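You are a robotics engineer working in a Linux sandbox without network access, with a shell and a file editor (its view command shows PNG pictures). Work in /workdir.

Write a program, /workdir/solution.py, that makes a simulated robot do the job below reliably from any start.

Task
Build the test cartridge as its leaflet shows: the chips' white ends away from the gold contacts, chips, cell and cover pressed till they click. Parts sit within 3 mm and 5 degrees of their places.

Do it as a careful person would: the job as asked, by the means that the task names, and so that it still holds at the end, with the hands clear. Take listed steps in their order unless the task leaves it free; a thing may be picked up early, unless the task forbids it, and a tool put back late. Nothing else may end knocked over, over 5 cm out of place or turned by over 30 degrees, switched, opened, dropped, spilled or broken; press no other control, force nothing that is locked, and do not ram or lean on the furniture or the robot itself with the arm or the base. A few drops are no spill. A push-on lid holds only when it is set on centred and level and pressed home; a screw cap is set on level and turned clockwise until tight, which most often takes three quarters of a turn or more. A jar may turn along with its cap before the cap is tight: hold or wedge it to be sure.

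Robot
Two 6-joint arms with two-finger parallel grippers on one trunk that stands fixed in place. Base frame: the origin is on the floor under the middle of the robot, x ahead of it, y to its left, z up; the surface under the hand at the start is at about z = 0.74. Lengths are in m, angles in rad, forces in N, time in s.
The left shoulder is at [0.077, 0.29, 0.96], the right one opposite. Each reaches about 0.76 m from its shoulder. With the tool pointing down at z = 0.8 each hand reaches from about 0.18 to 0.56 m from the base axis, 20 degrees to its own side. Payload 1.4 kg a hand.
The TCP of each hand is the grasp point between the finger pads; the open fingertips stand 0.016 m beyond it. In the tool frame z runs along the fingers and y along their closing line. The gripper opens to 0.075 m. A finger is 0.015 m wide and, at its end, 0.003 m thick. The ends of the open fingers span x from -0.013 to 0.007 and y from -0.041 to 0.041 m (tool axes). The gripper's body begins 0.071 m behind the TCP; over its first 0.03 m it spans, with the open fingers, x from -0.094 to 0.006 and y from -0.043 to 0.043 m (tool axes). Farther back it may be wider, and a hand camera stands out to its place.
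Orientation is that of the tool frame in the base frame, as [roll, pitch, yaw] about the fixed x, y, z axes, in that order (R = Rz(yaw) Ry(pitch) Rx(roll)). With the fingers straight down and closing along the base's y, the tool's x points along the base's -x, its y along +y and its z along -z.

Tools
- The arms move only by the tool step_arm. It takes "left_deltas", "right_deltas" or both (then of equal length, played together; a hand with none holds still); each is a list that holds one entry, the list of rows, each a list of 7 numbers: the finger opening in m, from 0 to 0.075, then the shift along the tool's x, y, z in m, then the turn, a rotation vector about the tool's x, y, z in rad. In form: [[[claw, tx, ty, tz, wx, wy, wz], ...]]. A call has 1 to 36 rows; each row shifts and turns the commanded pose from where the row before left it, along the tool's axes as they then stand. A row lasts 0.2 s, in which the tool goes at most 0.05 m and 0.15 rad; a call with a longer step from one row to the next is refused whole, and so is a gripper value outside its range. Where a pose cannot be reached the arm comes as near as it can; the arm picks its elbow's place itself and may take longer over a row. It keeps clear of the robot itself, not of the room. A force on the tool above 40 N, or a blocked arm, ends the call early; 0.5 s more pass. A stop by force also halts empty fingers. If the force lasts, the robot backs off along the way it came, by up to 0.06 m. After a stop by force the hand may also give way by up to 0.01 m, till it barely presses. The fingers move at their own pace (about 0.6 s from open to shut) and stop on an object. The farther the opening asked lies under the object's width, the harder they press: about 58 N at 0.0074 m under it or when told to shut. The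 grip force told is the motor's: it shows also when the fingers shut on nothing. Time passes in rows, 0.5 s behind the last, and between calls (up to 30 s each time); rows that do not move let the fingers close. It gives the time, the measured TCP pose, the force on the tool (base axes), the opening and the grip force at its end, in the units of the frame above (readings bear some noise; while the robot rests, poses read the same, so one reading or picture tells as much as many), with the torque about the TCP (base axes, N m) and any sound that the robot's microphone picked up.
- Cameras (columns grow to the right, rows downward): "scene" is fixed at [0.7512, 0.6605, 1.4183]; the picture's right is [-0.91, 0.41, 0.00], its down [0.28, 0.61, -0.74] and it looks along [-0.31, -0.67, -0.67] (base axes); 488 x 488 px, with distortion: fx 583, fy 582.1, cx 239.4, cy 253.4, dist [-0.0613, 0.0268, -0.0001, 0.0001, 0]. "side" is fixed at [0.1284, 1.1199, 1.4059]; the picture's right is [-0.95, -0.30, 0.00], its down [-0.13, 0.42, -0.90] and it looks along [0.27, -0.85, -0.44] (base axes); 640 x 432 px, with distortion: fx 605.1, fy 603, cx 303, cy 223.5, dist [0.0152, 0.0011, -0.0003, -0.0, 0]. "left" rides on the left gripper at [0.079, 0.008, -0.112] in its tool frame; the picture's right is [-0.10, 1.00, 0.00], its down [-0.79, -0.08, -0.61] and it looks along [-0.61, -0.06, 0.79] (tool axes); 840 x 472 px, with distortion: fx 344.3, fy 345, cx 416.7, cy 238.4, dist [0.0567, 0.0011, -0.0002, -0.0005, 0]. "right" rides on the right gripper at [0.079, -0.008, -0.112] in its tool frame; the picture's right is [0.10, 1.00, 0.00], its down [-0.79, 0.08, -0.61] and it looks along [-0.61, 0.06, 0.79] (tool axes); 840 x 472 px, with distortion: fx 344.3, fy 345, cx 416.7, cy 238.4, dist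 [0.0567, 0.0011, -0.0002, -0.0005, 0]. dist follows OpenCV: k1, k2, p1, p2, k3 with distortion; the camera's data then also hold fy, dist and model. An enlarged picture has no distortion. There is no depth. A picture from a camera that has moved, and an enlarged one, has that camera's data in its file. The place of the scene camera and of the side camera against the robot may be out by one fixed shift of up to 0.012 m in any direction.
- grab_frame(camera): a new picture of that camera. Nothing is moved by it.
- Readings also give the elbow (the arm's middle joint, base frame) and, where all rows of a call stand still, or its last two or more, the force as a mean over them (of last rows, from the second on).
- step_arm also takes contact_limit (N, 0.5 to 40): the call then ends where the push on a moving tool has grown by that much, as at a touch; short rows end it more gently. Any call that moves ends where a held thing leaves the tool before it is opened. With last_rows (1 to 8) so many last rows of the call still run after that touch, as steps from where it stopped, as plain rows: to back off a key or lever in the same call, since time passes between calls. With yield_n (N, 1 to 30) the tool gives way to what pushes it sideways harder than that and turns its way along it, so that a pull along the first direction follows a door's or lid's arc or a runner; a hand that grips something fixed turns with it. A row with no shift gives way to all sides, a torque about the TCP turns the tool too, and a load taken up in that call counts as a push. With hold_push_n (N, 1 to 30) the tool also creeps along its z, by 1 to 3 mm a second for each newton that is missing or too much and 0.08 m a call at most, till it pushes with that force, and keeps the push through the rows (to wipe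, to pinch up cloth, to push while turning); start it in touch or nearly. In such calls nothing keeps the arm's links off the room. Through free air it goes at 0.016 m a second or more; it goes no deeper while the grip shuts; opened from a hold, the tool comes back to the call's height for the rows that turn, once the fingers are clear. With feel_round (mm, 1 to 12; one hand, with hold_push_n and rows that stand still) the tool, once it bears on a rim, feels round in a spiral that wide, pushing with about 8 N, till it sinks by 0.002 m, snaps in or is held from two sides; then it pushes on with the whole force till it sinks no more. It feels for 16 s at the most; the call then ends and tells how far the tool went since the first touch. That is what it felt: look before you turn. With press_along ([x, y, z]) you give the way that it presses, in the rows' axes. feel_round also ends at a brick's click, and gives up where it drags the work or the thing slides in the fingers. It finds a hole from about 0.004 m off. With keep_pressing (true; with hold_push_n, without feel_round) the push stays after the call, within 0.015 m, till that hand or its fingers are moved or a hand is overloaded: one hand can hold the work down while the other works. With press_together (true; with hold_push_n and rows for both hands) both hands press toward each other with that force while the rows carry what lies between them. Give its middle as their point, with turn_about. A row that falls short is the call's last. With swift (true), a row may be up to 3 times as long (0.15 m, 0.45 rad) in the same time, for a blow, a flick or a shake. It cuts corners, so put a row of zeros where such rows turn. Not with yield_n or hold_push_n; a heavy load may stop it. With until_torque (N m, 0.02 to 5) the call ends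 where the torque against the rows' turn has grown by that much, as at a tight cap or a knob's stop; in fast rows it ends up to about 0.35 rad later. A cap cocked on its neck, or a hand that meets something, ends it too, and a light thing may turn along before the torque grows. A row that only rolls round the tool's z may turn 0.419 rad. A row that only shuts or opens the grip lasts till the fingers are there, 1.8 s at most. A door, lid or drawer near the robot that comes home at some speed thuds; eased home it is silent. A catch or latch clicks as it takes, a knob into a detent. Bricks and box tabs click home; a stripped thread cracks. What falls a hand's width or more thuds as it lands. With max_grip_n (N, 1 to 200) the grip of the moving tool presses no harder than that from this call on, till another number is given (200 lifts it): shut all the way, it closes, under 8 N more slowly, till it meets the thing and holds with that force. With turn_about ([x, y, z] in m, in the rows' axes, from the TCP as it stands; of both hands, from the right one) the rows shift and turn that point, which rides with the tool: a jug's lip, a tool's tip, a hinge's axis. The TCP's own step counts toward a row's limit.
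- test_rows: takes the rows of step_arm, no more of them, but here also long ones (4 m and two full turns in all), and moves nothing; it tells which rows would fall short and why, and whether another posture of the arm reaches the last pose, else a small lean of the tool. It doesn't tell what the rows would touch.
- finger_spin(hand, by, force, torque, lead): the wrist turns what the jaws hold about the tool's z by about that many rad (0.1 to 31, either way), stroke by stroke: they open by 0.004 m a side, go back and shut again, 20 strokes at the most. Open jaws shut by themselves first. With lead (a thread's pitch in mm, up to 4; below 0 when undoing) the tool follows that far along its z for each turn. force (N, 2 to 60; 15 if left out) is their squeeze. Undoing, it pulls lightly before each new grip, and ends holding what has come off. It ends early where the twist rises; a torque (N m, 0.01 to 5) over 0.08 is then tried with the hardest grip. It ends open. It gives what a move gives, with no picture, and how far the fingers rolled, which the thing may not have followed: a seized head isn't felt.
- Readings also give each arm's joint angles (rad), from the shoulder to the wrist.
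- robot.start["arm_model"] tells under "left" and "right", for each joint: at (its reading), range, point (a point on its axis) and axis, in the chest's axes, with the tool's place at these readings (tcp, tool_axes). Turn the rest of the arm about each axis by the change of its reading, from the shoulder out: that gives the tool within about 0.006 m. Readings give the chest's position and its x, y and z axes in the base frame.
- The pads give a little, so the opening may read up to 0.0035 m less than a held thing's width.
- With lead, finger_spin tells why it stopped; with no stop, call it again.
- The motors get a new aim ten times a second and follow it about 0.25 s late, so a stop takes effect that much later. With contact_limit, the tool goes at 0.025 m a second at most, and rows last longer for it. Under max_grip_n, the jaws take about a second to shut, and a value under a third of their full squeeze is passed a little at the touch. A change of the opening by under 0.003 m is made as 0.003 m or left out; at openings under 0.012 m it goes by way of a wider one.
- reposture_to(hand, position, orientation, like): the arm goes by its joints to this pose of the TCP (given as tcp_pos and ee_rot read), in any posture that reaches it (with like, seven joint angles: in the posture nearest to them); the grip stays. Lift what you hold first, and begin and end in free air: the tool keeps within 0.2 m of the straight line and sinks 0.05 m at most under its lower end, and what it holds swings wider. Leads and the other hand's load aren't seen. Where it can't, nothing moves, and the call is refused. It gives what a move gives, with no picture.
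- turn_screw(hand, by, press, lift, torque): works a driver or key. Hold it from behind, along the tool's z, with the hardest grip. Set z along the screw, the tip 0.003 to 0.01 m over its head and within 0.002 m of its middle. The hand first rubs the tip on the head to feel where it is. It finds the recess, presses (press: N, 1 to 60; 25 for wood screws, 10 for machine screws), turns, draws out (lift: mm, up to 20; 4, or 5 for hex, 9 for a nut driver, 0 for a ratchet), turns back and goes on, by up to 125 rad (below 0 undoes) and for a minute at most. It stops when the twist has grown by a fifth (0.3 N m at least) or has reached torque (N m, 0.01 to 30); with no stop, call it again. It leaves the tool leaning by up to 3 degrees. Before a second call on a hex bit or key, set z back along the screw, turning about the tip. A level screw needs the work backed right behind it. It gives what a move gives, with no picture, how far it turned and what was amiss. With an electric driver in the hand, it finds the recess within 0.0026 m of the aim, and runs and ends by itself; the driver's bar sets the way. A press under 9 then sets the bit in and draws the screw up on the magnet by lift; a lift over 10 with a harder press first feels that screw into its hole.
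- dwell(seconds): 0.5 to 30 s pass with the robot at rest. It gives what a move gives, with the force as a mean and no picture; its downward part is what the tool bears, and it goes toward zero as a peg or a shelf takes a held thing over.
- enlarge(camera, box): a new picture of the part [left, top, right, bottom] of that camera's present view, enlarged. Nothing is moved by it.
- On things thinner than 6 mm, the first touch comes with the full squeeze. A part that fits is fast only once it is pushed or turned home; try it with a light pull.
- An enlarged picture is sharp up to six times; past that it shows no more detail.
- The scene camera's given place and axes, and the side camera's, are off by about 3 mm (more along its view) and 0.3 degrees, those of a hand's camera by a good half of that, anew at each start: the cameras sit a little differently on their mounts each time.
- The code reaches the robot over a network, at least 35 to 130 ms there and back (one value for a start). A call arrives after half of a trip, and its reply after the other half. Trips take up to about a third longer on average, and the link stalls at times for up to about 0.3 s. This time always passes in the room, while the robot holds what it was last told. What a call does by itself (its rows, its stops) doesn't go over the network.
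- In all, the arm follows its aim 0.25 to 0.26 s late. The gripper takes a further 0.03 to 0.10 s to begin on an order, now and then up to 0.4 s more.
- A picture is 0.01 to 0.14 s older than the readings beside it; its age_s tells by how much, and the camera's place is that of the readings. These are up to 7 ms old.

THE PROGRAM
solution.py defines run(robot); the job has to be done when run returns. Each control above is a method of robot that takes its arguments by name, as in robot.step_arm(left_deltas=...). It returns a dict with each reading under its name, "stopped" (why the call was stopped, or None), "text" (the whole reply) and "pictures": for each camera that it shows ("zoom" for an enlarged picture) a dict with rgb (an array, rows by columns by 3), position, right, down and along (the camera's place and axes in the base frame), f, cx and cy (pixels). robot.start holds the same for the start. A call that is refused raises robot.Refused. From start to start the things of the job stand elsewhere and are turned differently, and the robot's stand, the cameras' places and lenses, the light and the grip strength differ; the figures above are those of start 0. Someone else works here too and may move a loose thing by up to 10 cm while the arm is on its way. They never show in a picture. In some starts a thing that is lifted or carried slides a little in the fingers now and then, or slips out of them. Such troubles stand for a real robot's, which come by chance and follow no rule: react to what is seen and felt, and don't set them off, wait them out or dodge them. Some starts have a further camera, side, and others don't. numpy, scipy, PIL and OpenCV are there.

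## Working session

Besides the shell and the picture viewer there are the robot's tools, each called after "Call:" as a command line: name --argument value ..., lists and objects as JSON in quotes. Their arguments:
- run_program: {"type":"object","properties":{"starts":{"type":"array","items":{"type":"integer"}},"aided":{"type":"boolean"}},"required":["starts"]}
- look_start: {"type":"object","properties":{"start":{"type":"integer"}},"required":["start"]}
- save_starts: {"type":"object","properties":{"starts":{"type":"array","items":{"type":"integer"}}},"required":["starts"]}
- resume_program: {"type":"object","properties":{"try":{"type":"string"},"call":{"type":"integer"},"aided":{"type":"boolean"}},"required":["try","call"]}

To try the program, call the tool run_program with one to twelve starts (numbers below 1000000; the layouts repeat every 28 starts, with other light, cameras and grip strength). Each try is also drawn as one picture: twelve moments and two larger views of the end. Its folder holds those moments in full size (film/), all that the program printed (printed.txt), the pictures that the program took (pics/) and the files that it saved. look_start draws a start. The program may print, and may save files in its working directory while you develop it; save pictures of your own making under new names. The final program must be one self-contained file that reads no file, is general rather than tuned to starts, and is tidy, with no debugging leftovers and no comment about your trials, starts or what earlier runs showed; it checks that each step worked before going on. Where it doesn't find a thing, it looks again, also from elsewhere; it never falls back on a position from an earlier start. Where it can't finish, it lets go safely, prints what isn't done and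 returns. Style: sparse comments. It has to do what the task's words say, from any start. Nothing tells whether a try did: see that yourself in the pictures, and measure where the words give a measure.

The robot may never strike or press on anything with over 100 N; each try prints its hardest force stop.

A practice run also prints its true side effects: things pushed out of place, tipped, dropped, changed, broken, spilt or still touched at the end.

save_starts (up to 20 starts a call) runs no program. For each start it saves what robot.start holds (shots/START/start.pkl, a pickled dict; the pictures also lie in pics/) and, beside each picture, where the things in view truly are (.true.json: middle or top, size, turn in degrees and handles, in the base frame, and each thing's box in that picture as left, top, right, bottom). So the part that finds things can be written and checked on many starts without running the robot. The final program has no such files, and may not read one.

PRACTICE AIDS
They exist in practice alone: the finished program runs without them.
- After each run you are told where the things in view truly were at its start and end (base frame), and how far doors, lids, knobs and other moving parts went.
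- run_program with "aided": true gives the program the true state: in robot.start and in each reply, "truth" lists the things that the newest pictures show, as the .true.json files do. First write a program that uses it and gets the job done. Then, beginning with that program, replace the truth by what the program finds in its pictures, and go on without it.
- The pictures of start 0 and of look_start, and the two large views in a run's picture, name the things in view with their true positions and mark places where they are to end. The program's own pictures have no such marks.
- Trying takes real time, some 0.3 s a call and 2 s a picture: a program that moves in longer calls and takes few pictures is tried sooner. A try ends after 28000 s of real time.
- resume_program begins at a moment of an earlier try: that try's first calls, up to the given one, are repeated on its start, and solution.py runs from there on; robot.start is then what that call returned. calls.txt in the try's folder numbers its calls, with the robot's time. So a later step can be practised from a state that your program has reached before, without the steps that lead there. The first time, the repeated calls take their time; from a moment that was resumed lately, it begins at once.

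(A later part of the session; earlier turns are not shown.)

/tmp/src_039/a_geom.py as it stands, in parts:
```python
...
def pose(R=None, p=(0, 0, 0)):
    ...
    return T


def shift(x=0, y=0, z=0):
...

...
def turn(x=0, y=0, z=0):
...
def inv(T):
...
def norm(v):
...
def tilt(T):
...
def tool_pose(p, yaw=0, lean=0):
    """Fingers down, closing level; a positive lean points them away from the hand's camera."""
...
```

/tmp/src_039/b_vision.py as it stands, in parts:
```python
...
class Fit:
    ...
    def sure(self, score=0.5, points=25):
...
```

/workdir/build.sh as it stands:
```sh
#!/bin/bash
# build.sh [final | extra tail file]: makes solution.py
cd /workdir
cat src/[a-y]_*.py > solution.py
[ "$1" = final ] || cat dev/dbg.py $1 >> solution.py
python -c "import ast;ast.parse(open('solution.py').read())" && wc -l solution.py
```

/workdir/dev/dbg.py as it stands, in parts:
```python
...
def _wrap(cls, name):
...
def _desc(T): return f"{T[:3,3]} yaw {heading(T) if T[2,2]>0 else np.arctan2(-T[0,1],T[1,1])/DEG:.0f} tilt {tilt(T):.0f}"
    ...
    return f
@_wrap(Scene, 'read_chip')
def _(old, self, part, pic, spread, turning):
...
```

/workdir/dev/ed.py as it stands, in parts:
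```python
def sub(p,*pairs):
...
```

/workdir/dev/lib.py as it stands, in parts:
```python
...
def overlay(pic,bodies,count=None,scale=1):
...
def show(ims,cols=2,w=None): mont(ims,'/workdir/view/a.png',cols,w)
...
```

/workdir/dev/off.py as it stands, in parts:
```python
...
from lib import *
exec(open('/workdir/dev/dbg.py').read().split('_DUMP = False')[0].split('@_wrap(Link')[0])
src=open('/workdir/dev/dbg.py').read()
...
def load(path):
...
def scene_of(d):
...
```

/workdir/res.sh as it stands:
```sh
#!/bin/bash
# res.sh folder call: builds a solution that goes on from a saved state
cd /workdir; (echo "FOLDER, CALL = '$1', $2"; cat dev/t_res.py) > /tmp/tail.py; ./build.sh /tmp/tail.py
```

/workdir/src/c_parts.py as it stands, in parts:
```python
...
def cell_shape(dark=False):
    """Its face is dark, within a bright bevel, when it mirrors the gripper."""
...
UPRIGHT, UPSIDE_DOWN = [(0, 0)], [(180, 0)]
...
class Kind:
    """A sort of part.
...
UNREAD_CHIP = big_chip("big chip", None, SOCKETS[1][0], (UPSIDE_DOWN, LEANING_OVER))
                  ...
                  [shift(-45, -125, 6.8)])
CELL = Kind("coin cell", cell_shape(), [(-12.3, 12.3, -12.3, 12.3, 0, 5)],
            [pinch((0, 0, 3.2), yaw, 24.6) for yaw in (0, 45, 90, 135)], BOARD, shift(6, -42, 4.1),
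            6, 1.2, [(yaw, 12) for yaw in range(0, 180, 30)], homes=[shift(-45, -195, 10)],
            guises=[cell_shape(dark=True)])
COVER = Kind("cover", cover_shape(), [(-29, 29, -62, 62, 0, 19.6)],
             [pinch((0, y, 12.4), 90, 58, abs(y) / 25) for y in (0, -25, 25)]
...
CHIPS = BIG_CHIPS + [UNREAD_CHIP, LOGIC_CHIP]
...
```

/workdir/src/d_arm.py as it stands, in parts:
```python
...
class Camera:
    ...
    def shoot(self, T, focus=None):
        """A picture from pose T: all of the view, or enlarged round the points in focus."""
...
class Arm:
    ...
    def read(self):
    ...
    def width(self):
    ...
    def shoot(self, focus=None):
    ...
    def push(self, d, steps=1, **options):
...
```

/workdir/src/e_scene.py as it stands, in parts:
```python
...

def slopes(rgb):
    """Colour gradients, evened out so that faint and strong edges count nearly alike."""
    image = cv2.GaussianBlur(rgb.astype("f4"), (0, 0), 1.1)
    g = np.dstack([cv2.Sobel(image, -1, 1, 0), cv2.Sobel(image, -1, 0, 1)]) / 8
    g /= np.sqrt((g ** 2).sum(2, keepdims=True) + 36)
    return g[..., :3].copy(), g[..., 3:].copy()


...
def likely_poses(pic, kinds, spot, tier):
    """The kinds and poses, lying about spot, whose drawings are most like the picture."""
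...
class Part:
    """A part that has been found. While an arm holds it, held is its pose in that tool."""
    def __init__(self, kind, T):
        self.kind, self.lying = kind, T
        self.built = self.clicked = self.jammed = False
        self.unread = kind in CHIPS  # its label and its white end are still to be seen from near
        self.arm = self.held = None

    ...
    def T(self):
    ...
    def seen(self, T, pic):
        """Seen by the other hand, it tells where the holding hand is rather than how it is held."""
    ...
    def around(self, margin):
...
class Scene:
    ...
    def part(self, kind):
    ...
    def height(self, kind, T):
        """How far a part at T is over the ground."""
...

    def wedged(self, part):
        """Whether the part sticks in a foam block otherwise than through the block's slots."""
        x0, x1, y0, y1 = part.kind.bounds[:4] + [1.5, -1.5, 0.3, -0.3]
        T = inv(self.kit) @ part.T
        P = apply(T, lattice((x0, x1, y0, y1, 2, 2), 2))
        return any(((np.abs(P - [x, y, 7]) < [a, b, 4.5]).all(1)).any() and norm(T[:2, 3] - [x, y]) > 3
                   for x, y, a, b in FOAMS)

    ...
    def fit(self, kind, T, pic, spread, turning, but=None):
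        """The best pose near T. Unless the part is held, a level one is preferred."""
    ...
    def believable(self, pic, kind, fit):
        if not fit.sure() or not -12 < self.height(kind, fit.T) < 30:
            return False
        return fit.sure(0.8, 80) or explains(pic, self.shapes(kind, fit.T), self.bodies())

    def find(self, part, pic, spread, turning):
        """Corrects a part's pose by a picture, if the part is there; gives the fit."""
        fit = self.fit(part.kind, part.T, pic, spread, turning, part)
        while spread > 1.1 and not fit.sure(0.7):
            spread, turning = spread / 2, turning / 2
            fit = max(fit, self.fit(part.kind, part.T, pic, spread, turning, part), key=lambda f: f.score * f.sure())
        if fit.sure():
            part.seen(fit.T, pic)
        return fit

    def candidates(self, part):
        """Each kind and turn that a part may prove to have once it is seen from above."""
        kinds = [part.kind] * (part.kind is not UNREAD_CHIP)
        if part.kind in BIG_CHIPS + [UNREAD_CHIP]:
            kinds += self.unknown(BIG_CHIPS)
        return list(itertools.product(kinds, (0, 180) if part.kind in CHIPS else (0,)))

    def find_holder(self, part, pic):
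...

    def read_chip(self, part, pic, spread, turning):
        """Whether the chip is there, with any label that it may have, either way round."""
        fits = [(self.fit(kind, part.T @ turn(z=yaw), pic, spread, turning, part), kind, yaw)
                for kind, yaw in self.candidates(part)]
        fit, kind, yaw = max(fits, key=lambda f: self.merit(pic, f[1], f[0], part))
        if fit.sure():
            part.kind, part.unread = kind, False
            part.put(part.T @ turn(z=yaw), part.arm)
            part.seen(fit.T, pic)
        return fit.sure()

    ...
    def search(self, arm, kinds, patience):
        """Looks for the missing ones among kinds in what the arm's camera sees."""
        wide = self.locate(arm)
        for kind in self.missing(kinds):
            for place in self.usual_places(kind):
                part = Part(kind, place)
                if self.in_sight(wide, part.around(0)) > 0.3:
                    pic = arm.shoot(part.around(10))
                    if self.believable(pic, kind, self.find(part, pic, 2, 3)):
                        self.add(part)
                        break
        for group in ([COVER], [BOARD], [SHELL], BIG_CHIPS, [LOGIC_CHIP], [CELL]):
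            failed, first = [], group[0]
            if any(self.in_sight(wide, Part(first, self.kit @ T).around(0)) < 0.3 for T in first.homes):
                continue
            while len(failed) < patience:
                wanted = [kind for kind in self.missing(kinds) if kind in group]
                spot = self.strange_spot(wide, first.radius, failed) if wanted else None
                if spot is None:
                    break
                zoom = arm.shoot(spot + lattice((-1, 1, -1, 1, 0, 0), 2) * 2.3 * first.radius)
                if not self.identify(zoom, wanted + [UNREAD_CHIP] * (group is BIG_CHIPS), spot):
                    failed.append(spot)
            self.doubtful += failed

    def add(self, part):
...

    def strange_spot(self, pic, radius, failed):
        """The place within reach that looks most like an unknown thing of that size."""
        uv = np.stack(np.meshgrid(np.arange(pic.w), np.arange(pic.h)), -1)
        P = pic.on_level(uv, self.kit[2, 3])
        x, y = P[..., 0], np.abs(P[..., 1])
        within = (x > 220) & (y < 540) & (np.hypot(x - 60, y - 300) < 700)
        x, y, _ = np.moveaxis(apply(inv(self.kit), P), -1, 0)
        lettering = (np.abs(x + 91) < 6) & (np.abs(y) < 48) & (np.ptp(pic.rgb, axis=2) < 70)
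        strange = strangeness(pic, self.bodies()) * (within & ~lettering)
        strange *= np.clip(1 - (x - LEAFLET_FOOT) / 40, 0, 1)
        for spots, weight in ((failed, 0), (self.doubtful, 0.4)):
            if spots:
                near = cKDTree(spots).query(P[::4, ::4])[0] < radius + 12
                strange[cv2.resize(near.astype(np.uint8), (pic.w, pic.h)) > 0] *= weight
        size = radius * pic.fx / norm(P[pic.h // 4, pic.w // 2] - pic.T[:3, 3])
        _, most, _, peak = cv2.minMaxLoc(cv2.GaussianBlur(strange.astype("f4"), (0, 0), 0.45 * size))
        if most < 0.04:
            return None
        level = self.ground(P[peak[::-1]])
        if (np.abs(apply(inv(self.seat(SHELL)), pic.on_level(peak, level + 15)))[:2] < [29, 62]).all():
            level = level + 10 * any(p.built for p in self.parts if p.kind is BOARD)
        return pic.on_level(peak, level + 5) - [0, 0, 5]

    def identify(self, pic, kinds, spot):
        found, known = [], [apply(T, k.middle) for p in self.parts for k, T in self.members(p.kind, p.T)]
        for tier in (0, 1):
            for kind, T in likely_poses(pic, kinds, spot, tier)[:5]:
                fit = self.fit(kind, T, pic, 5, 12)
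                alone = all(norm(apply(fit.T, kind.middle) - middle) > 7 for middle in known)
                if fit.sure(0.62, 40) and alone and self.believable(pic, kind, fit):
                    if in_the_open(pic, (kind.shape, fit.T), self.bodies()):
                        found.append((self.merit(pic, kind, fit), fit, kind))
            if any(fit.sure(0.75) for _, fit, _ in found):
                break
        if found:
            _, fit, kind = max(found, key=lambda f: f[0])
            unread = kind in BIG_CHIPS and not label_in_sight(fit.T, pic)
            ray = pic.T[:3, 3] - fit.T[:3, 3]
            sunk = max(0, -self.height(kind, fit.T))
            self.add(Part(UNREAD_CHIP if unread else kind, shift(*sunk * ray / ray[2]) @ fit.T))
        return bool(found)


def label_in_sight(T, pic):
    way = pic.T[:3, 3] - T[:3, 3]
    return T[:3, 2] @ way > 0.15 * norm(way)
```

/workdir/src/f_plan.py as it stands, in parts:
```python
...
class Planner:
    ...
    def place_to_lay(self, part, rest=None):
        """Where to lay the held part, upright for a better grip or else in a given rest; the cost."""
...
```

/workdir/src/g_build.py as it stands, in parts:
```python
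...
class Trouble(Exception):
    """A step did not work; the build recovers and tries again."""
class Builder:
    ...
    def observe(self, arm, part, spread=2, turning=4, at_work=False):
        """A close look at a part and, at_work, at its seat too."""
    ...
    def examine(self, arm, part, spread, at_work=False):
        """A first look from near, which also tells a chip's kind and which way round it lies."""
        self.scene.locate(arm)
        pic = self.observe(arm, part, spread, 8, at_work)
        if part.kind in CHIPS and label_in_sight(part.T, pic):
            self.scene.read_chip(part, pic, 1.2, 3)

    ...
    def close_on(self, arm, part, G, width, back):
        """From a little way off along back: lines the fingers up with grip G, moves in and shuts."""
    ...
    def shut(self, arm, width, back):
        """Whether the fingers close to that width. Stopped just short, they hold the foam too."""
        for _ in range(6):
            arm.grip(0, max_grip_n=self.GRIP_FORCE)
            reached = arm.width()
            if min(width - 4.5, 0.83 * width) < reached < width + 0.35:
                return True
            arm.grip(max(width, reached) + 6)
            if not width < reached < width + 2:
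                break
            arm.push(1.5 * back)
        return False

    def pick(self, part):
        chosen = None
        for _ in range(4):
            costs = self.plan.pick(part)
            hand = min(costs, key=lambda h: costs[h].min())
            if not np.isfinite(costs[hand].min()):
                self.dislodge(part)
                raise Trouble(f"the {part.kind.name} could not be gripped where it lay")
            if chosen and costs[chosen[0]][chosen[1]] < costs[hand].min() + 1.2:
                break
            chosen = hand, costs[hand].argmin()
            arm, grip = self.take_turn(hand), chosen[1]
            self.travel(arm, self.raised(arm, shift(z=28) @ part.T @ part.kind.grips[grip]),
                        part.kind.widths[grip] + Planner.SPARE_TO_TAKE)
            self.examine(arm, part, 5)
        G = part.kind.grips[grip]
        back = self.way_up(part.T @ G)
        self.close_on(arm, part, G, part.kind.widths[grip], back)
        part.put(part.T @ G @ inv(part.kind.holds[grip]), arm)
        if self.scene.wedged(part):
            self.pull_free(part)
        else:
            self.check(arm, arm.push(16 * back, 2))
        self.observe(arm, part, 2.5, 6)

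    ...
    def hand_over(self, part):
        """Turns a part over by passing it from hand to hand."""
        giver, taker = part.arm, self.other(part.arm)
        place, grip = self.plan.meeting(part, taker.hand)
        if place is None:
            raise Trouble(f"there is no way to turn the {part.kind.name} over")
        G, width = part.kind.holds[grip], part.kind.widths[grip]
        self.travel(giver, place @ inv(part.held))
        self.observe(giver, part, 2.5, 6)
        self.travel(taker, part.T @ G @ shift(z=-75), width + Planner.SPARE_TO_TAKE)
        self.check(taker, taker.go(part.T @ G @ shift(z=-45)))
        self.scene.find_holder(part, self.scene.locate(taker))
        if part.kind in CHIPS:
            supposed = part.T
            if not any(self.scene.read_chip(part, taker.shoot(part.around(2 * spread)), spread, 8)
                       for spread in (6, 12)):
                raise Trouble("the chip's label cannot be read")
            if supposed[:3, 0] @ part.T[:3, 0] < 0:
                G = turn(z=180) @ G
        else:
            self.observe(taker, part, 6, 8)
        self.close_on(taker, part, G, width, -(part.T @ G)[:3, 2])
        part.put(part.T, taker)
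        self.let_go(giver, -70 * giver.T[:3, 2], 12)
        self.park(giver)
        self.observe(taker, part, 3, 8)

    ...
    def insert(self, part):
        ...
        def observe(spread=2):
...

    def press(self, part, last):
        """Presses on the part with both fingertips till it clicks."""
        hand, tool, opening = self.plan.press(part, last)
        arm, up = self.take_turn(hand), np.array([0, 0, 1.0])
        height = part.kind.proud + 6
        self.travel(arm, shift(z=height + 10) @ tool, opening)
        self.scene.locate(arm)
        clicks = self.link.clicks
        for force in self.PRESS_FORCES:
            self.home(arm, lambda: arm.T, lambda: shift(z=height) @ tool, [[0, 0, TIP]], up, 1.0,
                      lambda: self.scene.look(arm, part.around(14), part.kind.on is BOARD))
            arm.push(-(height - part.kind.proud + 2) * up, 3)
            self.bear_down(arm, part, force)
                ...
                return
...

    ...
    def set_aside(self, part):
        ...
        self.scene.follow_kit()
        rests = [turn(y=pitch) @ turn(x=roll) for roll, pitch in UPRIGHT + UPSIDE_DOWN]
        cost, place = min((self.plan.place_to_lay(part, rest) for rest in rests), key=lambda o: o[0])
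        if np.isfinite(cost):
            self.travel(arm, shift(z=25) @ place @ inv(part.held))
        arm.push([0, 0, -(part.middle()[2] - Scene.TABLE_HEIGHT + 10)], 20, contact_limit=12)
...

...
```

```bash
cd /workdir && cat > /tmp/e2.py <<'E'
import sys; sys.path.insert(0,'/workdir/dev')
from ed import sub
sub('src/c_parts.py','''            6, 1.2, [(yaw, 12) for yaw in range(0, 180, 30)], homes=[shift(-45, -195, 10)],
            guises=[cell_shape(dark=True)])''','''            6, 1.2, [(yaw, 12) for yaw in range(0, 180, 30)],
            (UPRIGHT + UPSIDE_DOWN, [(roll, 0) for roll in (25, 50, 90, 130, 155)]),
            [shift(-45, -195, 10)], [cell_shape(dark=True)])''')
sub('src/e_scene.py','''        self.built = self.clicked = self.jammed = False
''','''        self.built = self.clicked = self.jammed = False
        self.misses = 0  # how often in a row the fingers did not get hold of it
''','''    def wedged(self, part):''','''    def grounded(self, kind, T, pic):
        """What seems to be under the ground is nearer to the camera than it seems."""
        ray = pic.T[:3, 3] - T[:3, 3]
        return shift(*max(0, -self.height(kind, T)) * ray / ray[2]) @ T

    def wedged(self, part):''','''        if not fit.sure() or not -12 < self.height(kind, fit.T) < 30:
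            return False
''','''        edge_on = kind is CELL and abs(facing(fit.T, pic)) < 0.4
        if not fit.sure() or edge_on or not -12 < self.height(kind, fit.T) < 30:
            return False
''','''        if fit.sure():
            part.seen(fit.T, pic)
        return fit
''','''        if part.kind is CELL and not part.arm and fit.T[2, 2] < -0.98:
            fit.T = self.grounded(CELL, fit.T, pic)
        if fit.sure():
            part.seen(fit.T, pic)
        return fit
''','''            ray = pic.T[:3, 3] - fit.T[:3, 3]
            sunk = max(0, -self.height(kind, fit.T))
            self.add(Part(UNREAD_CHIP if unread else kind, shift(*sunk * ray / ray[2]) @ fit.T))
''','''            self.add(Part(UNREAD_CHIP if unread else kind, self.grounded(kind, fit.T, pic)))
''','''def label_in_sight(T, pic):
    way = pic.T[:3, 3] - T[:3, 3]
    return T[:3, 2] @ way > 0.15 * norm(way)
''','''def facing(T, pic):
    """From 1 where the top of a part at T faces the camera to -1 where its underside does."""
    way = pic.T[:3, 3] - T[:3, 3]
    return T[:3, 2] @ way / norm(way)
''','not label_in_sight(fit.T, pic)','facing(fit.T, pic) < LEGIBLE','''def slopes(rgb):''','''LEGIBLE = 0.15  # how far a label has to face the camera


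def slopes(rgb):''','''                spot = self.strange_spot(wide, first.radius, failed) if wanted else None
''','''                spot = self.strange_spot(wide, wanted, failed) if wanted else None
''','''    def strange_spot(self, pic, radius, failed):
        """The place within reach that looks most like an unknown thing of that size."""
        uv =''','''    def strange_spot(self, pic, kinds, failed):
        """The place within reach that looks most like an unknown thing as big as these kinds."""
        radius = kinds[0].radius
        uv =''','''        for spots, weight in ((failed, 0), (self.doubtful, 0.4)):
            if spots:
                near = cKDTree(spots).query(P[::4, ::4])[0] < radius + 12
''','''        lost = [self.lost[kind][:3, 3] for kind in kinds if kind in self.lost]
        for spots, reach, weight in ((failed, 12, 0), (self.doubtful, 12, 0.4), (lost, 35, 2.5)):
            if spots:
                near = cKDTree(np.array(spots)[:, :2]).query(P[::4, ::4, :2])[0] < radius + reach
''')
sub('src/g_build.py','label_in_sight(part.T, pic)','facing(part.T, pic) > LEGIBLE',
'''        """Whether the fingers close to that width. Stopped just short, they hold the foam too."""
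        for _ in range(6):''','''        """Whether the fingers close to that width.

        Stopped just short, they hold the foam too; shut too far, they were not deep enough.
        """
        for attempt in range(6):''','''            if not width < reached < width + 2:
                break
            arm.push(1.5 * back)
''','''            if reached > width + 2 or reached < width and attempt > 1:
                break
            arm.push((1.5 if reached > width else -2.5) * back)
''','''            if not np.isfinite(costs[hand].min()):
                self.dislodge''','''            if part.misses > 1 or not np.isfinite(costs[hand].min()):
                self.dislodge''','''        self.close_on(arm, part, G, part.kind.widths[grip], back)
''','''        part.misses += 1
        self.close_on(arm, part, G, part.kind.widths[grip], back)
        part.misses = 0
''')
E
python /tmp/e2.py && ./build.sh && grep -n "label_in_sight" src/*.py dev/dbg.py; cat dev/t_res.py; ls runs/055_start107/s4[01]*.pkl runs/055_start115/s0[3-7]*.pkl runs/055_start109/s3[45]*.pkl; grep -c "fingers" runs/04[3789]_*/log.txt runs/050*/log.txt | grep -v ":0"
```

```text
2371 solution.py
def run(robot):
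    b = _restore(robot, FOLDER, CALL)
    b.prepare = lambda: None
    _B = Builder
    globals()['Builder'] = lambda robot: b
    try: _run(robot)
    finally: globals()['Builder'] = _B; _p('real %.0f' % (_time.time() - _S['t0']))
runs/055_start107/s404.pkl
runs/055_start107/s407.pkl
runs/055_start109/s345.pkl
runs/055_start109/s348.pkl
runs/055_start109/s358.pkl
runs/055_start115/s032.pkl
runs/055_start115/s035.pkl
runs/055_start115/s045.pkl
runs/055_start115/s057.pkl
runs/055_start115/s060.pkl
runs/055_start115/s074.pkl
runs/055_start115/s077.pkl
runs/047_start75/log.txt:1
runs/050_start95/log.txt:1
```

```bash
cd /workdir && cat > /tmp/t8.py <<'E'
import sys; sys.path.insert(0,'/workdir/dev')
from off import *
out=sys.stdout.write
for r,lo,hi in (('055_start107',417,500),('055_start109',358,503)):
    for f in sorted(glob.glob(f'/workdir/runs/{r}/d*_ident.pkl')):
        if lo<=int(f[-13:-10])<=hi:
            d=load(f); S,_=scene_of(d); t=time.time()
            ok=S.identify(d['pic'],[CELL],d['spot'])
            if ok or norm(d['spot'][:2]-[512,-130])<20: out(f"{f[14:]} {d['spot']} {ok} {ok and _desc(S.parts[-1].T)} {time.time()-t:.1f}\n")
E
cd /tmp; python t8.py
```

```text
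055_start107/d420_ident.pkl [ 512.2  -130.02  761.  ] False False 3.2
055_start109/d358_ident.pkl [500.22 -80.66 751.  ] True [497.32 -79.18 757.81] yaw -21 tilt 180 2.2
```

```bash
cd /workdir && cat > /tmp/t9.py <<'E'
import sys; sys.path.insert(0,'/workdir/dev')
from off import *
out=sys.stdout.write
ims=[]
for f in sorted(glob.glob(f'/workdir/runs/055_start107/d*_ident.pkl')):
    if int(f[-13:-10])<417: continue
    d=load(f)
    if norm(d['spot'][:2]-[512,-135])>25: continue
    S,_=scene_of(d); pic=d['pic']
    L=likely_poses(pic,[CELL],d['spot'],1)[:5]; fs=[S.fit(CELL,T,pic,5,12) for _,T in L]
    out(f"{f[-13:]} {d['spot']} "+' '.join(f'{tilt(T):.0f}>{tilt(x.T):.0f}:{x.score:.2f}/{x.points}' for (_,T),x in zip(L,fs))+'\n')
    b=max(fs,key=lambda x:x.score); ims.append(overlay(pic,[(CELL.shape,b.T)])[0])
    if len(ims)==6: break
show(ims,3,520)
E
rm -f view/a.png; cd /tmp; python t9.py; grep -c "identify coin cell \[ 5[01].\.. -1[234]" /workdir/runs/055_start107/log.txt
```

```text
420_ident.pkl [ 512.2  -130.02  761.  ] 25>9:0.34/56 25>8:0.25/43 25>19:0.56/28 155>171:0.51/59 155>173:0.48/59
1
```

View /workdir/view/a.png

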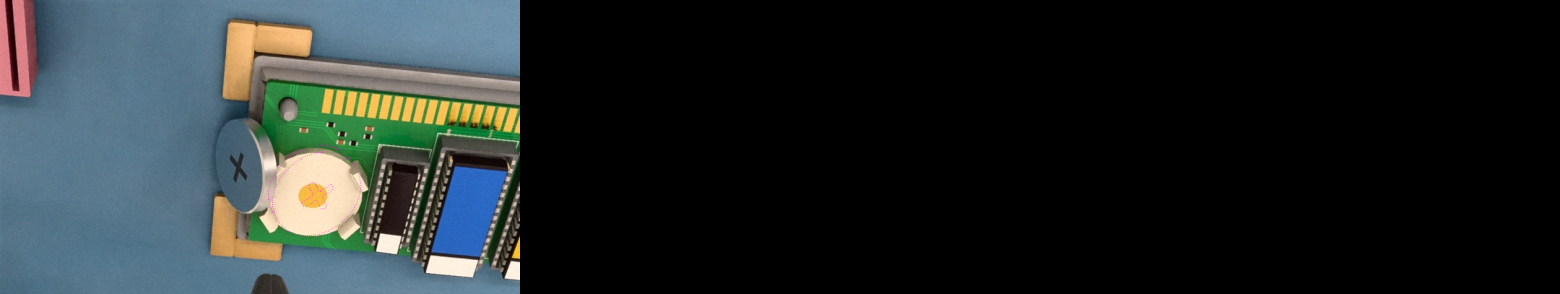

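```bash
cd /workdir && ./res.sh 055_start115 45
```

```text
2379 solution.py
```

Call:
resume_program --try "055_start115" --call 45

```text
start 115: the program ran to its end; ended at 698 s after 468 calls; force stops 0; side effects: none; picture: runs/056_start115/film.png
truly, at the start (base frame, m): cartridge board middle [0.573, 0.255, 0.767], turned -90.0 degrees; program chip middle [0.435, 0.209, 0.756], turned -86.0 degrees; picture chip middle [0.397, 0.015, 0.745], turned 151.0 degrees; memory chip middle [0.527, 0.374, 0.745], turned -35.0 degrees; logic chip middle [0.48, -0.055, 0.763], turned -90.0 degrees; coin cell middle [0.48, -0.125, 0.763], turned -90.0 degrees; cartridge cover middle [0.598, 0.055, 0.761], turned -96.0 degrees
truly, at the end (base frame, m): cartridge board middle [0.51, 0.069, 0.762], turned -90.0 degrees; program chip middle [0.514, 0.114, 0.766], turned -90.0 degrees; picture chip middle [0.514, 0.091, 0.765], turned -90.0 degrees; memory chip middle [0.514, 0.068, 0.765], turned -90.0 degrees; logic chip middle [0.514, 0.05, 0.765], turned -90.0 degrees; cartridge cover middle [0.511, 0.07, 0.764], turned -90.0 degrees; cartridge bottom shell middle [0.511, 0.07, 0.757], turned -90.0 degrees
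[59] Trouble: the fingers do not get round the board
[73] Trouble: the fingers do not get round the board
[85] Trouble: the board could not be gripped where it lay
[513] The cartridge is built.
```

```bash
cd /workdir && ./res.sh 055_start109 348; grep -n "coin cell" runs/056_start115/log.txt | tail -4 | cut -c1-120; tail -22 runs/056_start115/log.txt | cut -c1-170
```

```text
2379 solution.py
105:[380] PICK coin cell [ 476.6 -116.7  761.6] yaw 0 tilt 0 t=522 real=754
109:[391] LAY_DOWN coin cell [ 475.  -117.6  778.2] yaw -0 tilt 1 t=540 real=775
110:[400] PICK coin cell [ 375.6 -131.9  740.6] yaw 1 tilt 0 t=549 real=787
114:[413] INSERT coin cell [ 374.1 -133.6  755.3] yaw 0 tilt 0 t=569 real=806
[440]   close left w 61.75 [597.9 107.4 774.2] yaw 99 tilt 145
[446]   home 3 [1.6 2.1 0.7] [-1.7  0.1  0.2] [-0.7 -0.1  0.3 -0.   0.1  0.2] look 0.83
[449]   gripped 57.6 [-0.2 -0.4 -0.5  0.1 -0.2 -0. ]
[451]   find cover False [-1.2  0.7  0.9  0.3  0.5 -1.1] 0.31 110
[452]   find cover True [-0.1 -6.7  0.8  0.2  0.4 -1.1] 0.88 240
[452] LAY_DOWN cover [603.   54.6 764.3] yaw 8 tilt 1 t=618 real=884
[461] PICK cover [339.6  41.5 740.2] yaw -14 tilt 0 t=629 real=904
[464]   close left w 58.0 [339.8  42.8 764.4] yaw -105 tilt 165
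[468]   home 2 [0.  1.3 1.5] [ 0.8 -0.1 -0.4 -0.1 -0.3  0. ] look 0.94
[471]   gripped 57.6 [ 1.4 -0.7 -0.8 -0.1 -0.3  0.1]
[473] INSERT cover [339.6  40.8 755.1] yaw -14 tilt 0 t=649 real=928
[486]   home 5 [-0.3  1.   1.9] [ 0.7 -1.8 -0.8] [0.5 0.5 0.7] [-0.4  1.5 -0.3] [ 0.5  0.1  1.  -0.2  0.   0.2] look 0.91
[488]   misfit [0.5 1.8 0.4] [ 0.   0.1  1.8 -0.4  0.1  0.4]
[492]   bear False [ 3. -1.  4.] [ 4. -1. 12.] grip 43 [505.7  79.7 781.9] yaw -90 tilt 166
[495] misfit [0.5 1.5 0.1] [-0.1 -0.2  1.5 -0.   0.1  0.2]
[495] PRESS cover [505.5  77.7 755.3] yaw 0 tilt 0 t=676 real=978
[501]   home 2 [1.2 1.3 2.7] [ 0.   0.3 -0.2  0.2  0.1  0.1] look 0.96
[505]   *** heard: snap
[509]   bear False [ 4. -1.  6.] [ 3. -2. 14.] [ 2. -0. 18.] [ 2.  1. 20.] grip 0 [504.6  78.6 791.1] yaw -90 tilt 160
[511] RECOVER t=692 real=1001
[513] The cartridge is built.
[513] real 1006
```

Call:
resume_program --try "055_start109" --call 348

```text
start 109: the program ran to its end; ended at 1226 s after 448 calls; force stops 0; side effects: tc cell on the floor; picture: runs/057_start109/film.png
truly, at the start (base frame, m): cartridge board middle [0.573, 0.205, 0.767], turned -90.0 degrees; program chip middle [0.437, 0.223, 0.756], turned 115.0 degrees; picture chip middle [0.5, 0.296, 0.756], turned -136.0 degrees; memory chip middle [0.437, 0.008, 0.756], turned 153.0 degrees; logic chip middle [0.48, -0.105, 0.763], turned -90.0 degrees; coin cell middle [0.48, -0.175, 0.763], turned -90.0 degrees; cartridge cover middle [0.581, -0.107, 0.761], turned 169.0 degrees
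truly, at the end (base frame, m): cartridge board middle [0.51, 0.019, 0.762], turned -90.0 degrees; program chip middle [0.514, 0.064, 0.765], turned -90.0 degrees; picture chip middle [0.515, 0.041, 0.765], turned -90.0 degrees; memory chip middle [0.514, 0.018, 0.766], turned -91.0 degrees; logic chip middle [0.514, 0.0, 0.765], turned -90.0 degrees; coin cell middle [0.129, -0.612, 0.002], turned 5.0 degrees; cartridge cover middle [0.582, -0.107, 0.761], turned 170.0 degrees
[355] Trouble: the coin cell is not where it was
[375] Trouble: the coin cell is not where it was
[428] Trouble: the coin cell is badly held
[530] Trouble: the coin cell is not to be found
[618] Trouble: the coin cell is not to be found
[706] Trouble: the coin cell is not to be found
[793] Trouble: the coin cell is not to be found
[793] Giving up: the coin cell is not to be found
[796] Not fitted: coin cell, cover
```

```bash
cd /workdir && awk -F'[][]' '$2+0<=445' runs/057_start109/log.txt | cut -c1-170
```

```text
[348] PICK coin cell [513.7 -83.5 790.7] yaw 1 tilt 2 t=465 real=537
[351]   find coin cell False [  0.4   1.6   1.4  -0.9  -0.6 -10.4] 0.26 65
[352]   find coin cell True [  1.4  -3.7   4.6   0.  -11.7 -28.3] 0.51 69
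[352]   close right w 24.6 [507.9 -89.9 838.4] yaw 62 tilt 146
[354]   find coin cell False [-0.   0.1 -0.2  0.6  0.2  0.7] 0.01 2
[355]   find coin cell False [ 2.4 -0.1  3.7  9.2 10.9 14.1] 0.11 20
[355]   home 0   look 0.79
[355]   gripped 35.1 [ 5.8 -0.8 -2.9  0.4 15.9 27.3]
[355] Trouble: the coin cell is not where it was
[355] RECOVER t=472 real=551
[359] kit [522.6  30.5 751. ] yaw -0 tilt 0 -0.0
[360] search right [442.7 -88.4 899.3] yaw 0 tilt 170
[362] find coin cell False [ 0.8  0.1 -0.  -0.1 -0.1  0.5] 0.08 29
[363] find coin cell False [-1.5 -0.2 -2.4 -0.7  1.4  0.9] 0.27 43
[364] FOUND coin cell [497.2 -79.5 757.6] yaw -57 tilt 180
[364] identify coin cell [499.3 -80.9 751. ] True (2.0s)
[364] PICK coin cell [497.2 -79.5 757.6] yaw -57 tilt 180 t=484 real=573
[367]   close right w 24.6 [490.9 -82.8 766.9] yaw 29 tilt 133
[371]   home 2 [0.7 0.1 1.1] [-0.1 -0.4  0.2 -0.2 -0.4  4. ] look 0.79
[373]   find coin cell False [-1.4  0.1 -0.3 -0.1  1.2  0.8] 0.53 13
[374]   look again right wide [ 0.6 -1.   1.   0.1  0.1  0.1] 0.78 942
[375]   find coin cell False [ 2.1 -0.1  0.6  0.   1.7 -6.4] 0.66 8
[375]   gripped 35.1 [ 0.8 -0.4  0.5 -0.1 -0.3  4.1]
[375] Trouble: the coin cell is not where it was
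[375] RECOVER t=500 real=593
[378] kit [523.5  30.9 751. ] yaw -0 tilt 0 -0.0
[379] search right [433.9 -82.6 899.4] yaw 0 tilt 170
[381] find coin cell False [-2.4 -1.8 -1.6 -1.3 11.8 -3.6] 0.15 35
[382] find coin cell False [-3.3 -0.9 -0.5 -0.9 -0.6  1. ] 0.29 34
[383] FOUND coin cell [497.3 -79.5 757.5] yaw -67 tilt 180
[383] PICK coin cell [497.3 -79.5 757.5] yaw -67 tilt 180 t=511 real=609
[386]   close right w 24.6 [492.7 -82.1 768. ] yaw 25 tilt 139
[388]   home 1  [ 1.1 -0.2  0.5 -0.   1.3 -0.4] look 0.80
[391]   gripped 22.7 [ 2.7  1.   0.5 -0.2  0.5 -2.1]
[391]   PULL_FREE coin cell [496.2 -80.8 756.7] yaw -63 tilt 179 t=523 real=624
[395]     left [ 2. -2.  4.] [464.7  52.8 767.1]
[396]     left [ 4. -2.  9.] [464.1  52.5 766.5]
[397]     left [ 2. -1. 10.] [463.8  52.4 766.1]
[398]     left [ 1. -2. 16.] [463.3  52.3 765.1]
[399]     left [-1. -0. 22.] [463.5  53.3 764.3]
[400]     left [-3.  3. 25.] [463.3  53.5 763.5]
[401]     left [-4.  2. 29.] [463.1  53.8 762.9]
[408]     kit [521.9  29.8 751. ] yaw 0 tilt 0 0.0
[409] HAND_OVER coin cell [505.9 -77.1 771.6] yaw -62 tilt 179 t=549 real=679
[415]   find coin cell True [-1.   4.   0.1 -0.5  0.6  0.2] 0.80 186
[415]   close left w 24.6 [315.6 -33.8 834.4] yaw -70 tilt 103
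[417]   home 1  [ 0.1  2.3  0.9  0.9 -1.3 -0.3] look 0.87
[419]   find coin cell False [ 0.1 -0.6  0.6 -4.2 -2.8 -3.4] 0.44 78
[420]   look again left wide [ 3.3  0.3 -1.7 -0.  -0.1 -0.4] 0.91 341
[421]   find coin cell True [  4.3  -0.8  -1.4  20.1 -39.3   4.8] 0.79 92
[424]   gripped 23.0 [  1.2   0.1  -1.1 -18.7  38.2  -5.7]
[428]   find coin cell True [-0.4 -1.7  1.2 -0.6 -0.7 -9.9] 0.82 146
[428] Trouble: the coin cell is badly held
[428] RECOVER t=577 real=720
[430]   SET_ASIDE coin cell [321.9 -28.8 838.9] yaw -58 tilt 89 t=579 real=724
[431]     kit [525.7  30.8 751. ] yaw -0 tilt 0 -0.1
[432]     TEXT stopped in row 14 (left hand): the force on the tool changed by as much as was asked; the commanded pose now lies on the row's line, as far along as the to
[432]     STOP stopped in row 14 (left hand): the force on the tool changed by as much as was asked; the 
[434]     *** heard: thud
[435] kit [522.1  32.1 751. ] yaw -0 tilt 0 -0.1
[437] RESTATE
[438] search right [271.5 -27.8 903.4] yaw 0 tilt 175
[440] find coin cell False [-0.3  0.9 -1.1 -0.1 -0.2  0.5] 0.10 24
[441] find coin cell False [0. 0. 0. 0. 0. 0.] 0.00 0
[442] identify coin cell [475.  254.2 751. ] False (1.9s)
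[443] identify coin cell [474.3 199.7 751. ] False (2.0s)
[444] identify coin cell [472.3 143.5 751. ] False (2.2s)
[445] identify coin cell [567.8 242.4 751. ] False (2.1s)
```

```bash
cd /workdir && rm -f view/a.png; python mont.py view/a.png 3 520 runs/057_start109/o391_*.jpg runs/057_start109/o415_*.jpg runs/057_start109/o417_*.jpg runs/057_start109/o419_*.jpg runs/057_start109/o420_*.jpg runs/057_start109/o421_*.jpg runs/057_start109/o424_*.jpg runs/057_start109/o428_*.jpg
```

```text
(no output)
```

View /workdir/view/a.png

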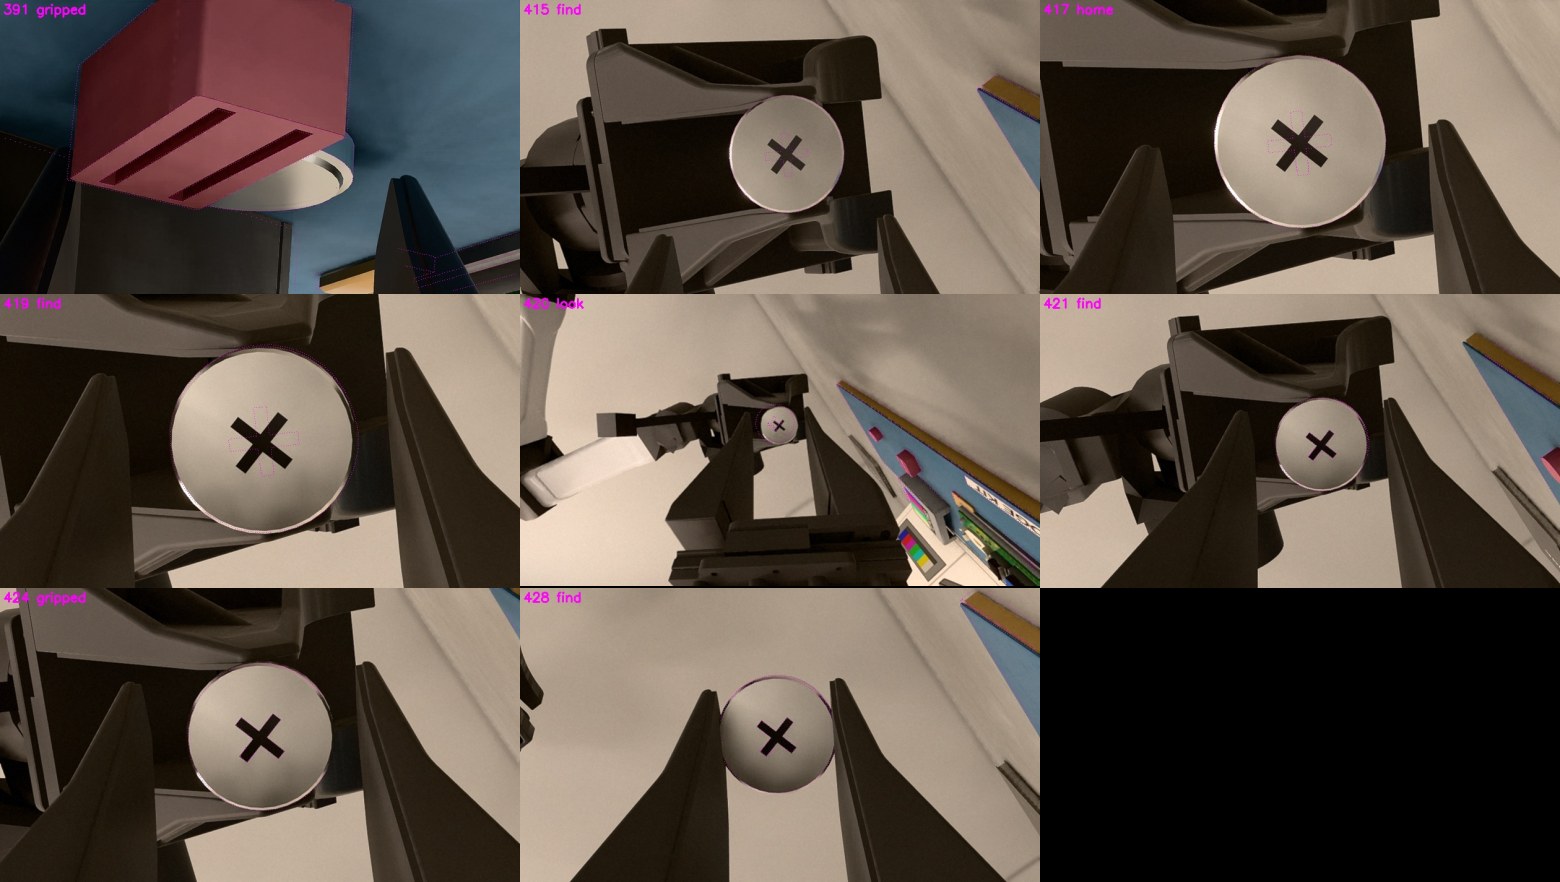

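```bash
cd /workdir && cat > /tmp/e3.py <<'E'
import sys; sys.path.insert(0,'/workdir/dev')
from ed import sub
sub('src/c_parts.py','''CELL = Kind("coin cell", cell_shape(), [(-12.3, 12.3, -12.3, 12.3, 0, 5)],''','''CELL = Kind("coin cell", cell_shape(),
            [(-a, a, -b, b, 0, 5) for a, b in ((12.3, 4.5), (9.3, 9.3), (4.5, 12.3))],''')
sub('src/e_scene.py','''        return list(itertools.product(kinds, (0, 180) if part.kind in CHIPS else (0,)))
''','''        turns = (0, 180) if part.kind in CHIPS else (0, 30, -30) if part.kind is CELL else (0,)
        return list(itertools.product(kinds, turns))
''','''    def read_chip(self, part, pic, spread, turning):
        """Whether the chip is there, with any label that it may have, either way round."""
''','''    def read(self, part, pic, spread, turning):
        """Whether the part is there, with any label and turned any way that it may be."""
''','''        """Whether the part sticks in a foam block otherwise than through the block's slots."""
''','''        """Whether a chip sticks in a foam block otherwise than through the block's slots."""
''')
sub('src/g_build.py','''            self.scene.read_chip(part, pic, 1.2, 3)''','''            self.scene.read(part, pic, 1.2, 3)''',
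'''        if part.kind in CHIPS:
            supposed = part.T
            if not any(self.scene.read_chip(part, taker.shoot(part.around(2 * spread)), spread, 8)
                       for spread in (6, 12)):
                raise Trouble("the chip's label cannot be read")
            if supposed[:3, 0] @ part.T[:3, 0] < 0:
                G = turn(z=180) @ G
        else:
            self.observe(taker, part, 6, 8)
''','''        supposed = part.held
        if not any(self.scene.read(part, taker.shoot(part.around(2 * spread)), spread, 8)
                   for spread in (6, 12)):
            raise Trouble(f"the {part.kind.name} cannot be made out in the other hand")
        G = inv(part.held) @ supposed @ G
''','''        if self.scene.wedged(part):''','''        if part.kind in CHIPS and self.scene.wedged(part):''',
'''        rests = [turn(y=pitch) @ turn(x=roll) for roll, pitch in UPRIGHT + UPSIDE_DOWN]
        cost, place = min((self.plan.place_to_lay(part, rest) for rest in rests), key=lambda o: o[0])
        if np.isfinite(cost):
''','''        cost, place = self.plan.place_to_leave(part)
        if np.isfinite(cost):
''')
sub('src/f_plan.py','''    def press(self, part, last):''','''    def place_to_leave(self, part):
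        """Where to set the held part down, as flat as the grip allows; the cost."""
        rests = [turn(x=roll) for roll in (0, 180)]
        rests += [pose((tool_pose((0, 0, 0), 0, lean) @ part.held)[:3, :3], 0) for lean in (-25, 5, 35)]
        options = [(cost + 25 * norm(rest[:2, 2]), place)
                   for rest in rests for cost, place in [self.place_to_lay(part, rest)]]
        return min(options, key=lambda option: option[0])

    def press(self, part, last):''')
sub('dev/dbg.py',"@_wrap(Scene, 'read_chip')","@_wrap(Scene, 'read')")
E
python /tmp/e3.py && ./build.sh && sed -n 1,171p src/a_geom.py
```

```text
2376 solution.py
"""Builds the test cartridge: board, three big chips, logic chip, coin cell, cover.

Lengths are in mm inside this file. Every thing has a small polygon model; fitting these
models to the edges in the pictures tells where the things and the hands truly are.
"""
import contextlib
import itertools
import re

import cv2
import numpy as np
from scipy.spatial import cKDTree
from scipy.spatial.transform import Rotation

DEG = np.pi / 180
HANDS = {"left": 1, "right": -1}


# ---------------------------------------------------------------- poses

def pose(R=None, p=(0, 0, 0)):
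    T = np.eye(4)
    if R is not None:
        T[:3, :3] = R
    T[:3, 3] = p
    return T


def shift(x=0, y=0, z=0):
    return pose(p=(x, y, z))


def rot(v):
    return cv2.Rodrigues(np.asarray(v, float))[0]


def turn(x=0, y=0, z=0):
    return pose(rot(np.array([x, y, z]) * DEG))


def rotvec(T):
    return Rotation.from_matrix(T[:3, :3]).as_rotvec()


def inv(T):
    return pose(T[:3, :3].T, -T[:3, :3].T @ T[:3, 3])


def apply(T, P):
    return np.asarray(P, float) @ T[:3, :3].T + T[:3, 3]


def nudged(T, d):
    """T shifted by d[:3] and turned about its own origin by d[3:] degrees, in outer axes."""
    return pose(rot(np.asarray(d[3:]) * DEG) @ T[:3, :3], T[:3, 3] + d[:3])


def gap(A, B):
    """The nudge that takes A to B."""
    return np.r_[B[:3, 3] - A[:3, 3], rotvec(B @ inv(A)) / DEG]


def norm(v):
    return float(np.linalg.norm(v))


def heading(T):
    return np.arctan2(T[1, 0] - T[0, 1], T[0, 0] + T[1, 1]) / DEG


def tilt(T):
    return np.arccos(np.clip(T[2, 2], -1, 1)) / DEG


def levelled(T):
    return nudged(T, np.r_[0, 0, 0, np.cross(np.sign(T[2, 2]) * T[:3, 2], [0, 0, 1]) / DEG])


def swivelled(T, angles):
    """One pose or a stack of them, each turned about its own origin."""
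    turned = turn(*angles) @ T
    turned[..., :3, 3] = T[..., :3, 3]
    return turned


def tool_pose(p, yaw=0, lean=0):
    """Fingers down, closing level; a positive lean points them away from the hand's camera."""
    return shift(*p) @ turn(z=yaw) @ turn(y=180 - lean)


def between(A, B, step, angle, least=1):
    d = gap(A, B)
    n = max(least, int(np.ceil(max(norm(d[:3]) / step, norm(d[3:]) / angle))))
    return [nudged(A, d * k / n) for k in range(1, n + 1)]


# ---------------------------------------------------------------- boxes

def lattice(box, step):
    """Points through a box (x0, x1, y0, y1, z0, z1), its corners among them."""
    axes = [np.linspace(a, b, int(np.ceil((b - a) / step)) + 1) for a, b in np.reshape(box, (3, 2))]
    return np.array(list(itertools.product(*axes)))


def solids_at(T, boxes):
    return [(inv(T @ shift(*(b[::2] + b[1::2]) / 2)), (b[1::2] - b[::2]) / 2)
            for b in np.array(boxes, float)]


def clearance(clouds, solids):
    """How far each cloud of points stays from the solids. A gap in height counts 2.5 times."""
    P = np.moveaxis(clouds, -1, 0).reshape(3, -1).astype("f4")
    least = np.full(P.shape[1], 99, "f4")
    for T, half in solids:
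        x, y, z = np.abs(T[:3, :3].astype("f4") @ P + T[:3, 3:].astype("f4")) - half[:, None].astype("f4")
        least = np.minimum(least, np.maximum(np.maximum(x, y), 2.5 * z))
    return least.reshape(clouds.shape[:-1]).min(-1)


# ---------------------------------------------------------------- arm kinematics

JOINT_LOW = np.array([-2.583, -1.536, 0.035, -1.536, 0.035, -2.059])
JOINT_HIGH = np.array([3.019, 2.059, 3.054, 1.536, 3.107, 2.059])
JOINT_ZERO = np.array([0, 0, np.pi / 2, np.pi / 2, np.pi / 2, 0])
WRIST = np.array([-44, 0, -166.3, 1])  # in the tool's frame


def forward(hand, q):
    """The tool's pose, and a point and the axis of each joint."""
    s = HANDS[hand]
    points = np.array([[60, 0, 960], [80, 0, 960], [80, 0, 1224], [325, 0, 1284],
                       [325, 0, 1210], [325, 0, 1210]]) + [0, 300.0 * s, 0]
    axes = np.array([[0, 0, -s], [0, 1, 0], [0, 1, 0], [0, 1, 0], [s, 0, 0], [0, 0, s]], float)
    T, P, A = np.eye(4), [], []
    for p, a, angle in zip(points, axes, q - JOINT_ZERO):
        P.append(apply(T, p))
        A.append(T[:3, :3] @ a)
        R = rot(a * angle)
        T = T @ pose(R, p - R @ p)
    return T @ tool_pose((281, 300 * s, 1043.7)), np.array(P), np.array(A)


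def joints_for(hand, T):
    """Joint angles for one tool pose or a stack of them; NaN where it is out of reach."""
    s = HANDS[hand]
    x, y, z = T[..., :3, 0], T[..., :3, 1], T[..., :3, 2]
    w = T[..., :3, :] @ WRIST - [60, 300 * s, 960]
    swing = np.arctan2(w[..., 1], w[..., 0])
    across = np.stack([-np.sin(swing), np.cos(swing), 0 * swing], -1)
    pitch = np.arctan2(-z[..., 0] * np.cos(swing) - z[..., 1] * np.sin(swing), -z[..., 2])
    side = np.arcsin(np.clip((z * across).sum(-1), -1, 1))
    spin = np.arctan2(-(x * across).sum(-1), (y * across).sum(-1))
    out = np.hypot(w[..., 0], w[..., 1]) - 20 + 74 * np.sin(pitch)
    up = w[..., 2] + 74 * np.cos(pitch)
    upper, fore = 264, np.hypot(245, 60)
    c = (out ** 2 + up ** 2 - upper ** 2 - fore ** 2) / (2 * upper * fore)
    bend = np.arccos(np.where(np.abs(c) < 1, c, np.nan))
    q2 = np.arctan2(out, up) - np.arctan2(fore * np.sin(bend), upper + fore * np.cos(bend))
    q3 = bend + np.arctan2(60, 245)
    q4 = (pitch - q2 - q3) % (2 * np.pi) - np.pi
    return np.stack([-s * swing, q2, q3, q4, np.pi / 2 + s * side, s * spin], -1)


def ease(hand, T):
    """How far (rad) the arm stays from its joint limits and from being stretched out."""
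    q = joints_for(hand, T)
    room = np.minimum(q - JOINT_LOW, JOINT_HIGH - q).min(-1)
    bend = q[..., 2] - 0.5
    return np.nan_to_num(np.minimum(room, 1.2 * bend * np.abs(bend)), nan=-1)
```

```bash
cd /workdir && ./res.sh 055_start109 358
```

```text
2384 solution.py
```

Call:
resume_program --try "055_start109" --call 358

```text
start 109: the program ran to its end; ended at 668 s after 145 calls; force stops 0; side effects: none; picture: runs/058_start109/film.png
truly, at the start (base frame, m): cartridge board middle [0.573, 0.205, 0.767], turned -90.0 degrees; program chip middle [0.437, 0.223, 0.756], turned 115.0 degrees; picture chip middle [0.5, 0.296, 0.756], turned -136.0 degrees; memory chip middle [0.437, 0.008, 0.756], turned 153.0 degrees; logic chip middle [0.48, -0.105, 0.763], turned -90.0 degrees; coin cell middle [0.48, -0.175, 0.763], turned -90.0 degrees; cartridge cover middle [0.581, -0.107, 0.761], turned 169.0 degrees
truly, at the end (base frame, m): cartridge board middle [0.511, 0.019, 0.762], turned -90.0 degrees; program chip middle [0.515, 0.064, 0.765], turned -90.0 degrees; picture chip middle [0.515, 0.041, 0.765], turned -90.0 degrees; memory chip middle [0.515, 0.018, 0.766], turned -91.0 degrees; logic chip middle [0.515, 0.0, 0.765], turned -90.0 degrees; coin cell middle [0.516, -0.023, 0.765], turned -91.0 degrees; cartridge cover middle [0.511, 0.02, 0.764], turned -90.0 degrees
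[416] Trouble: the fingers missed the coin cell
[503] The cartridge is built.
```

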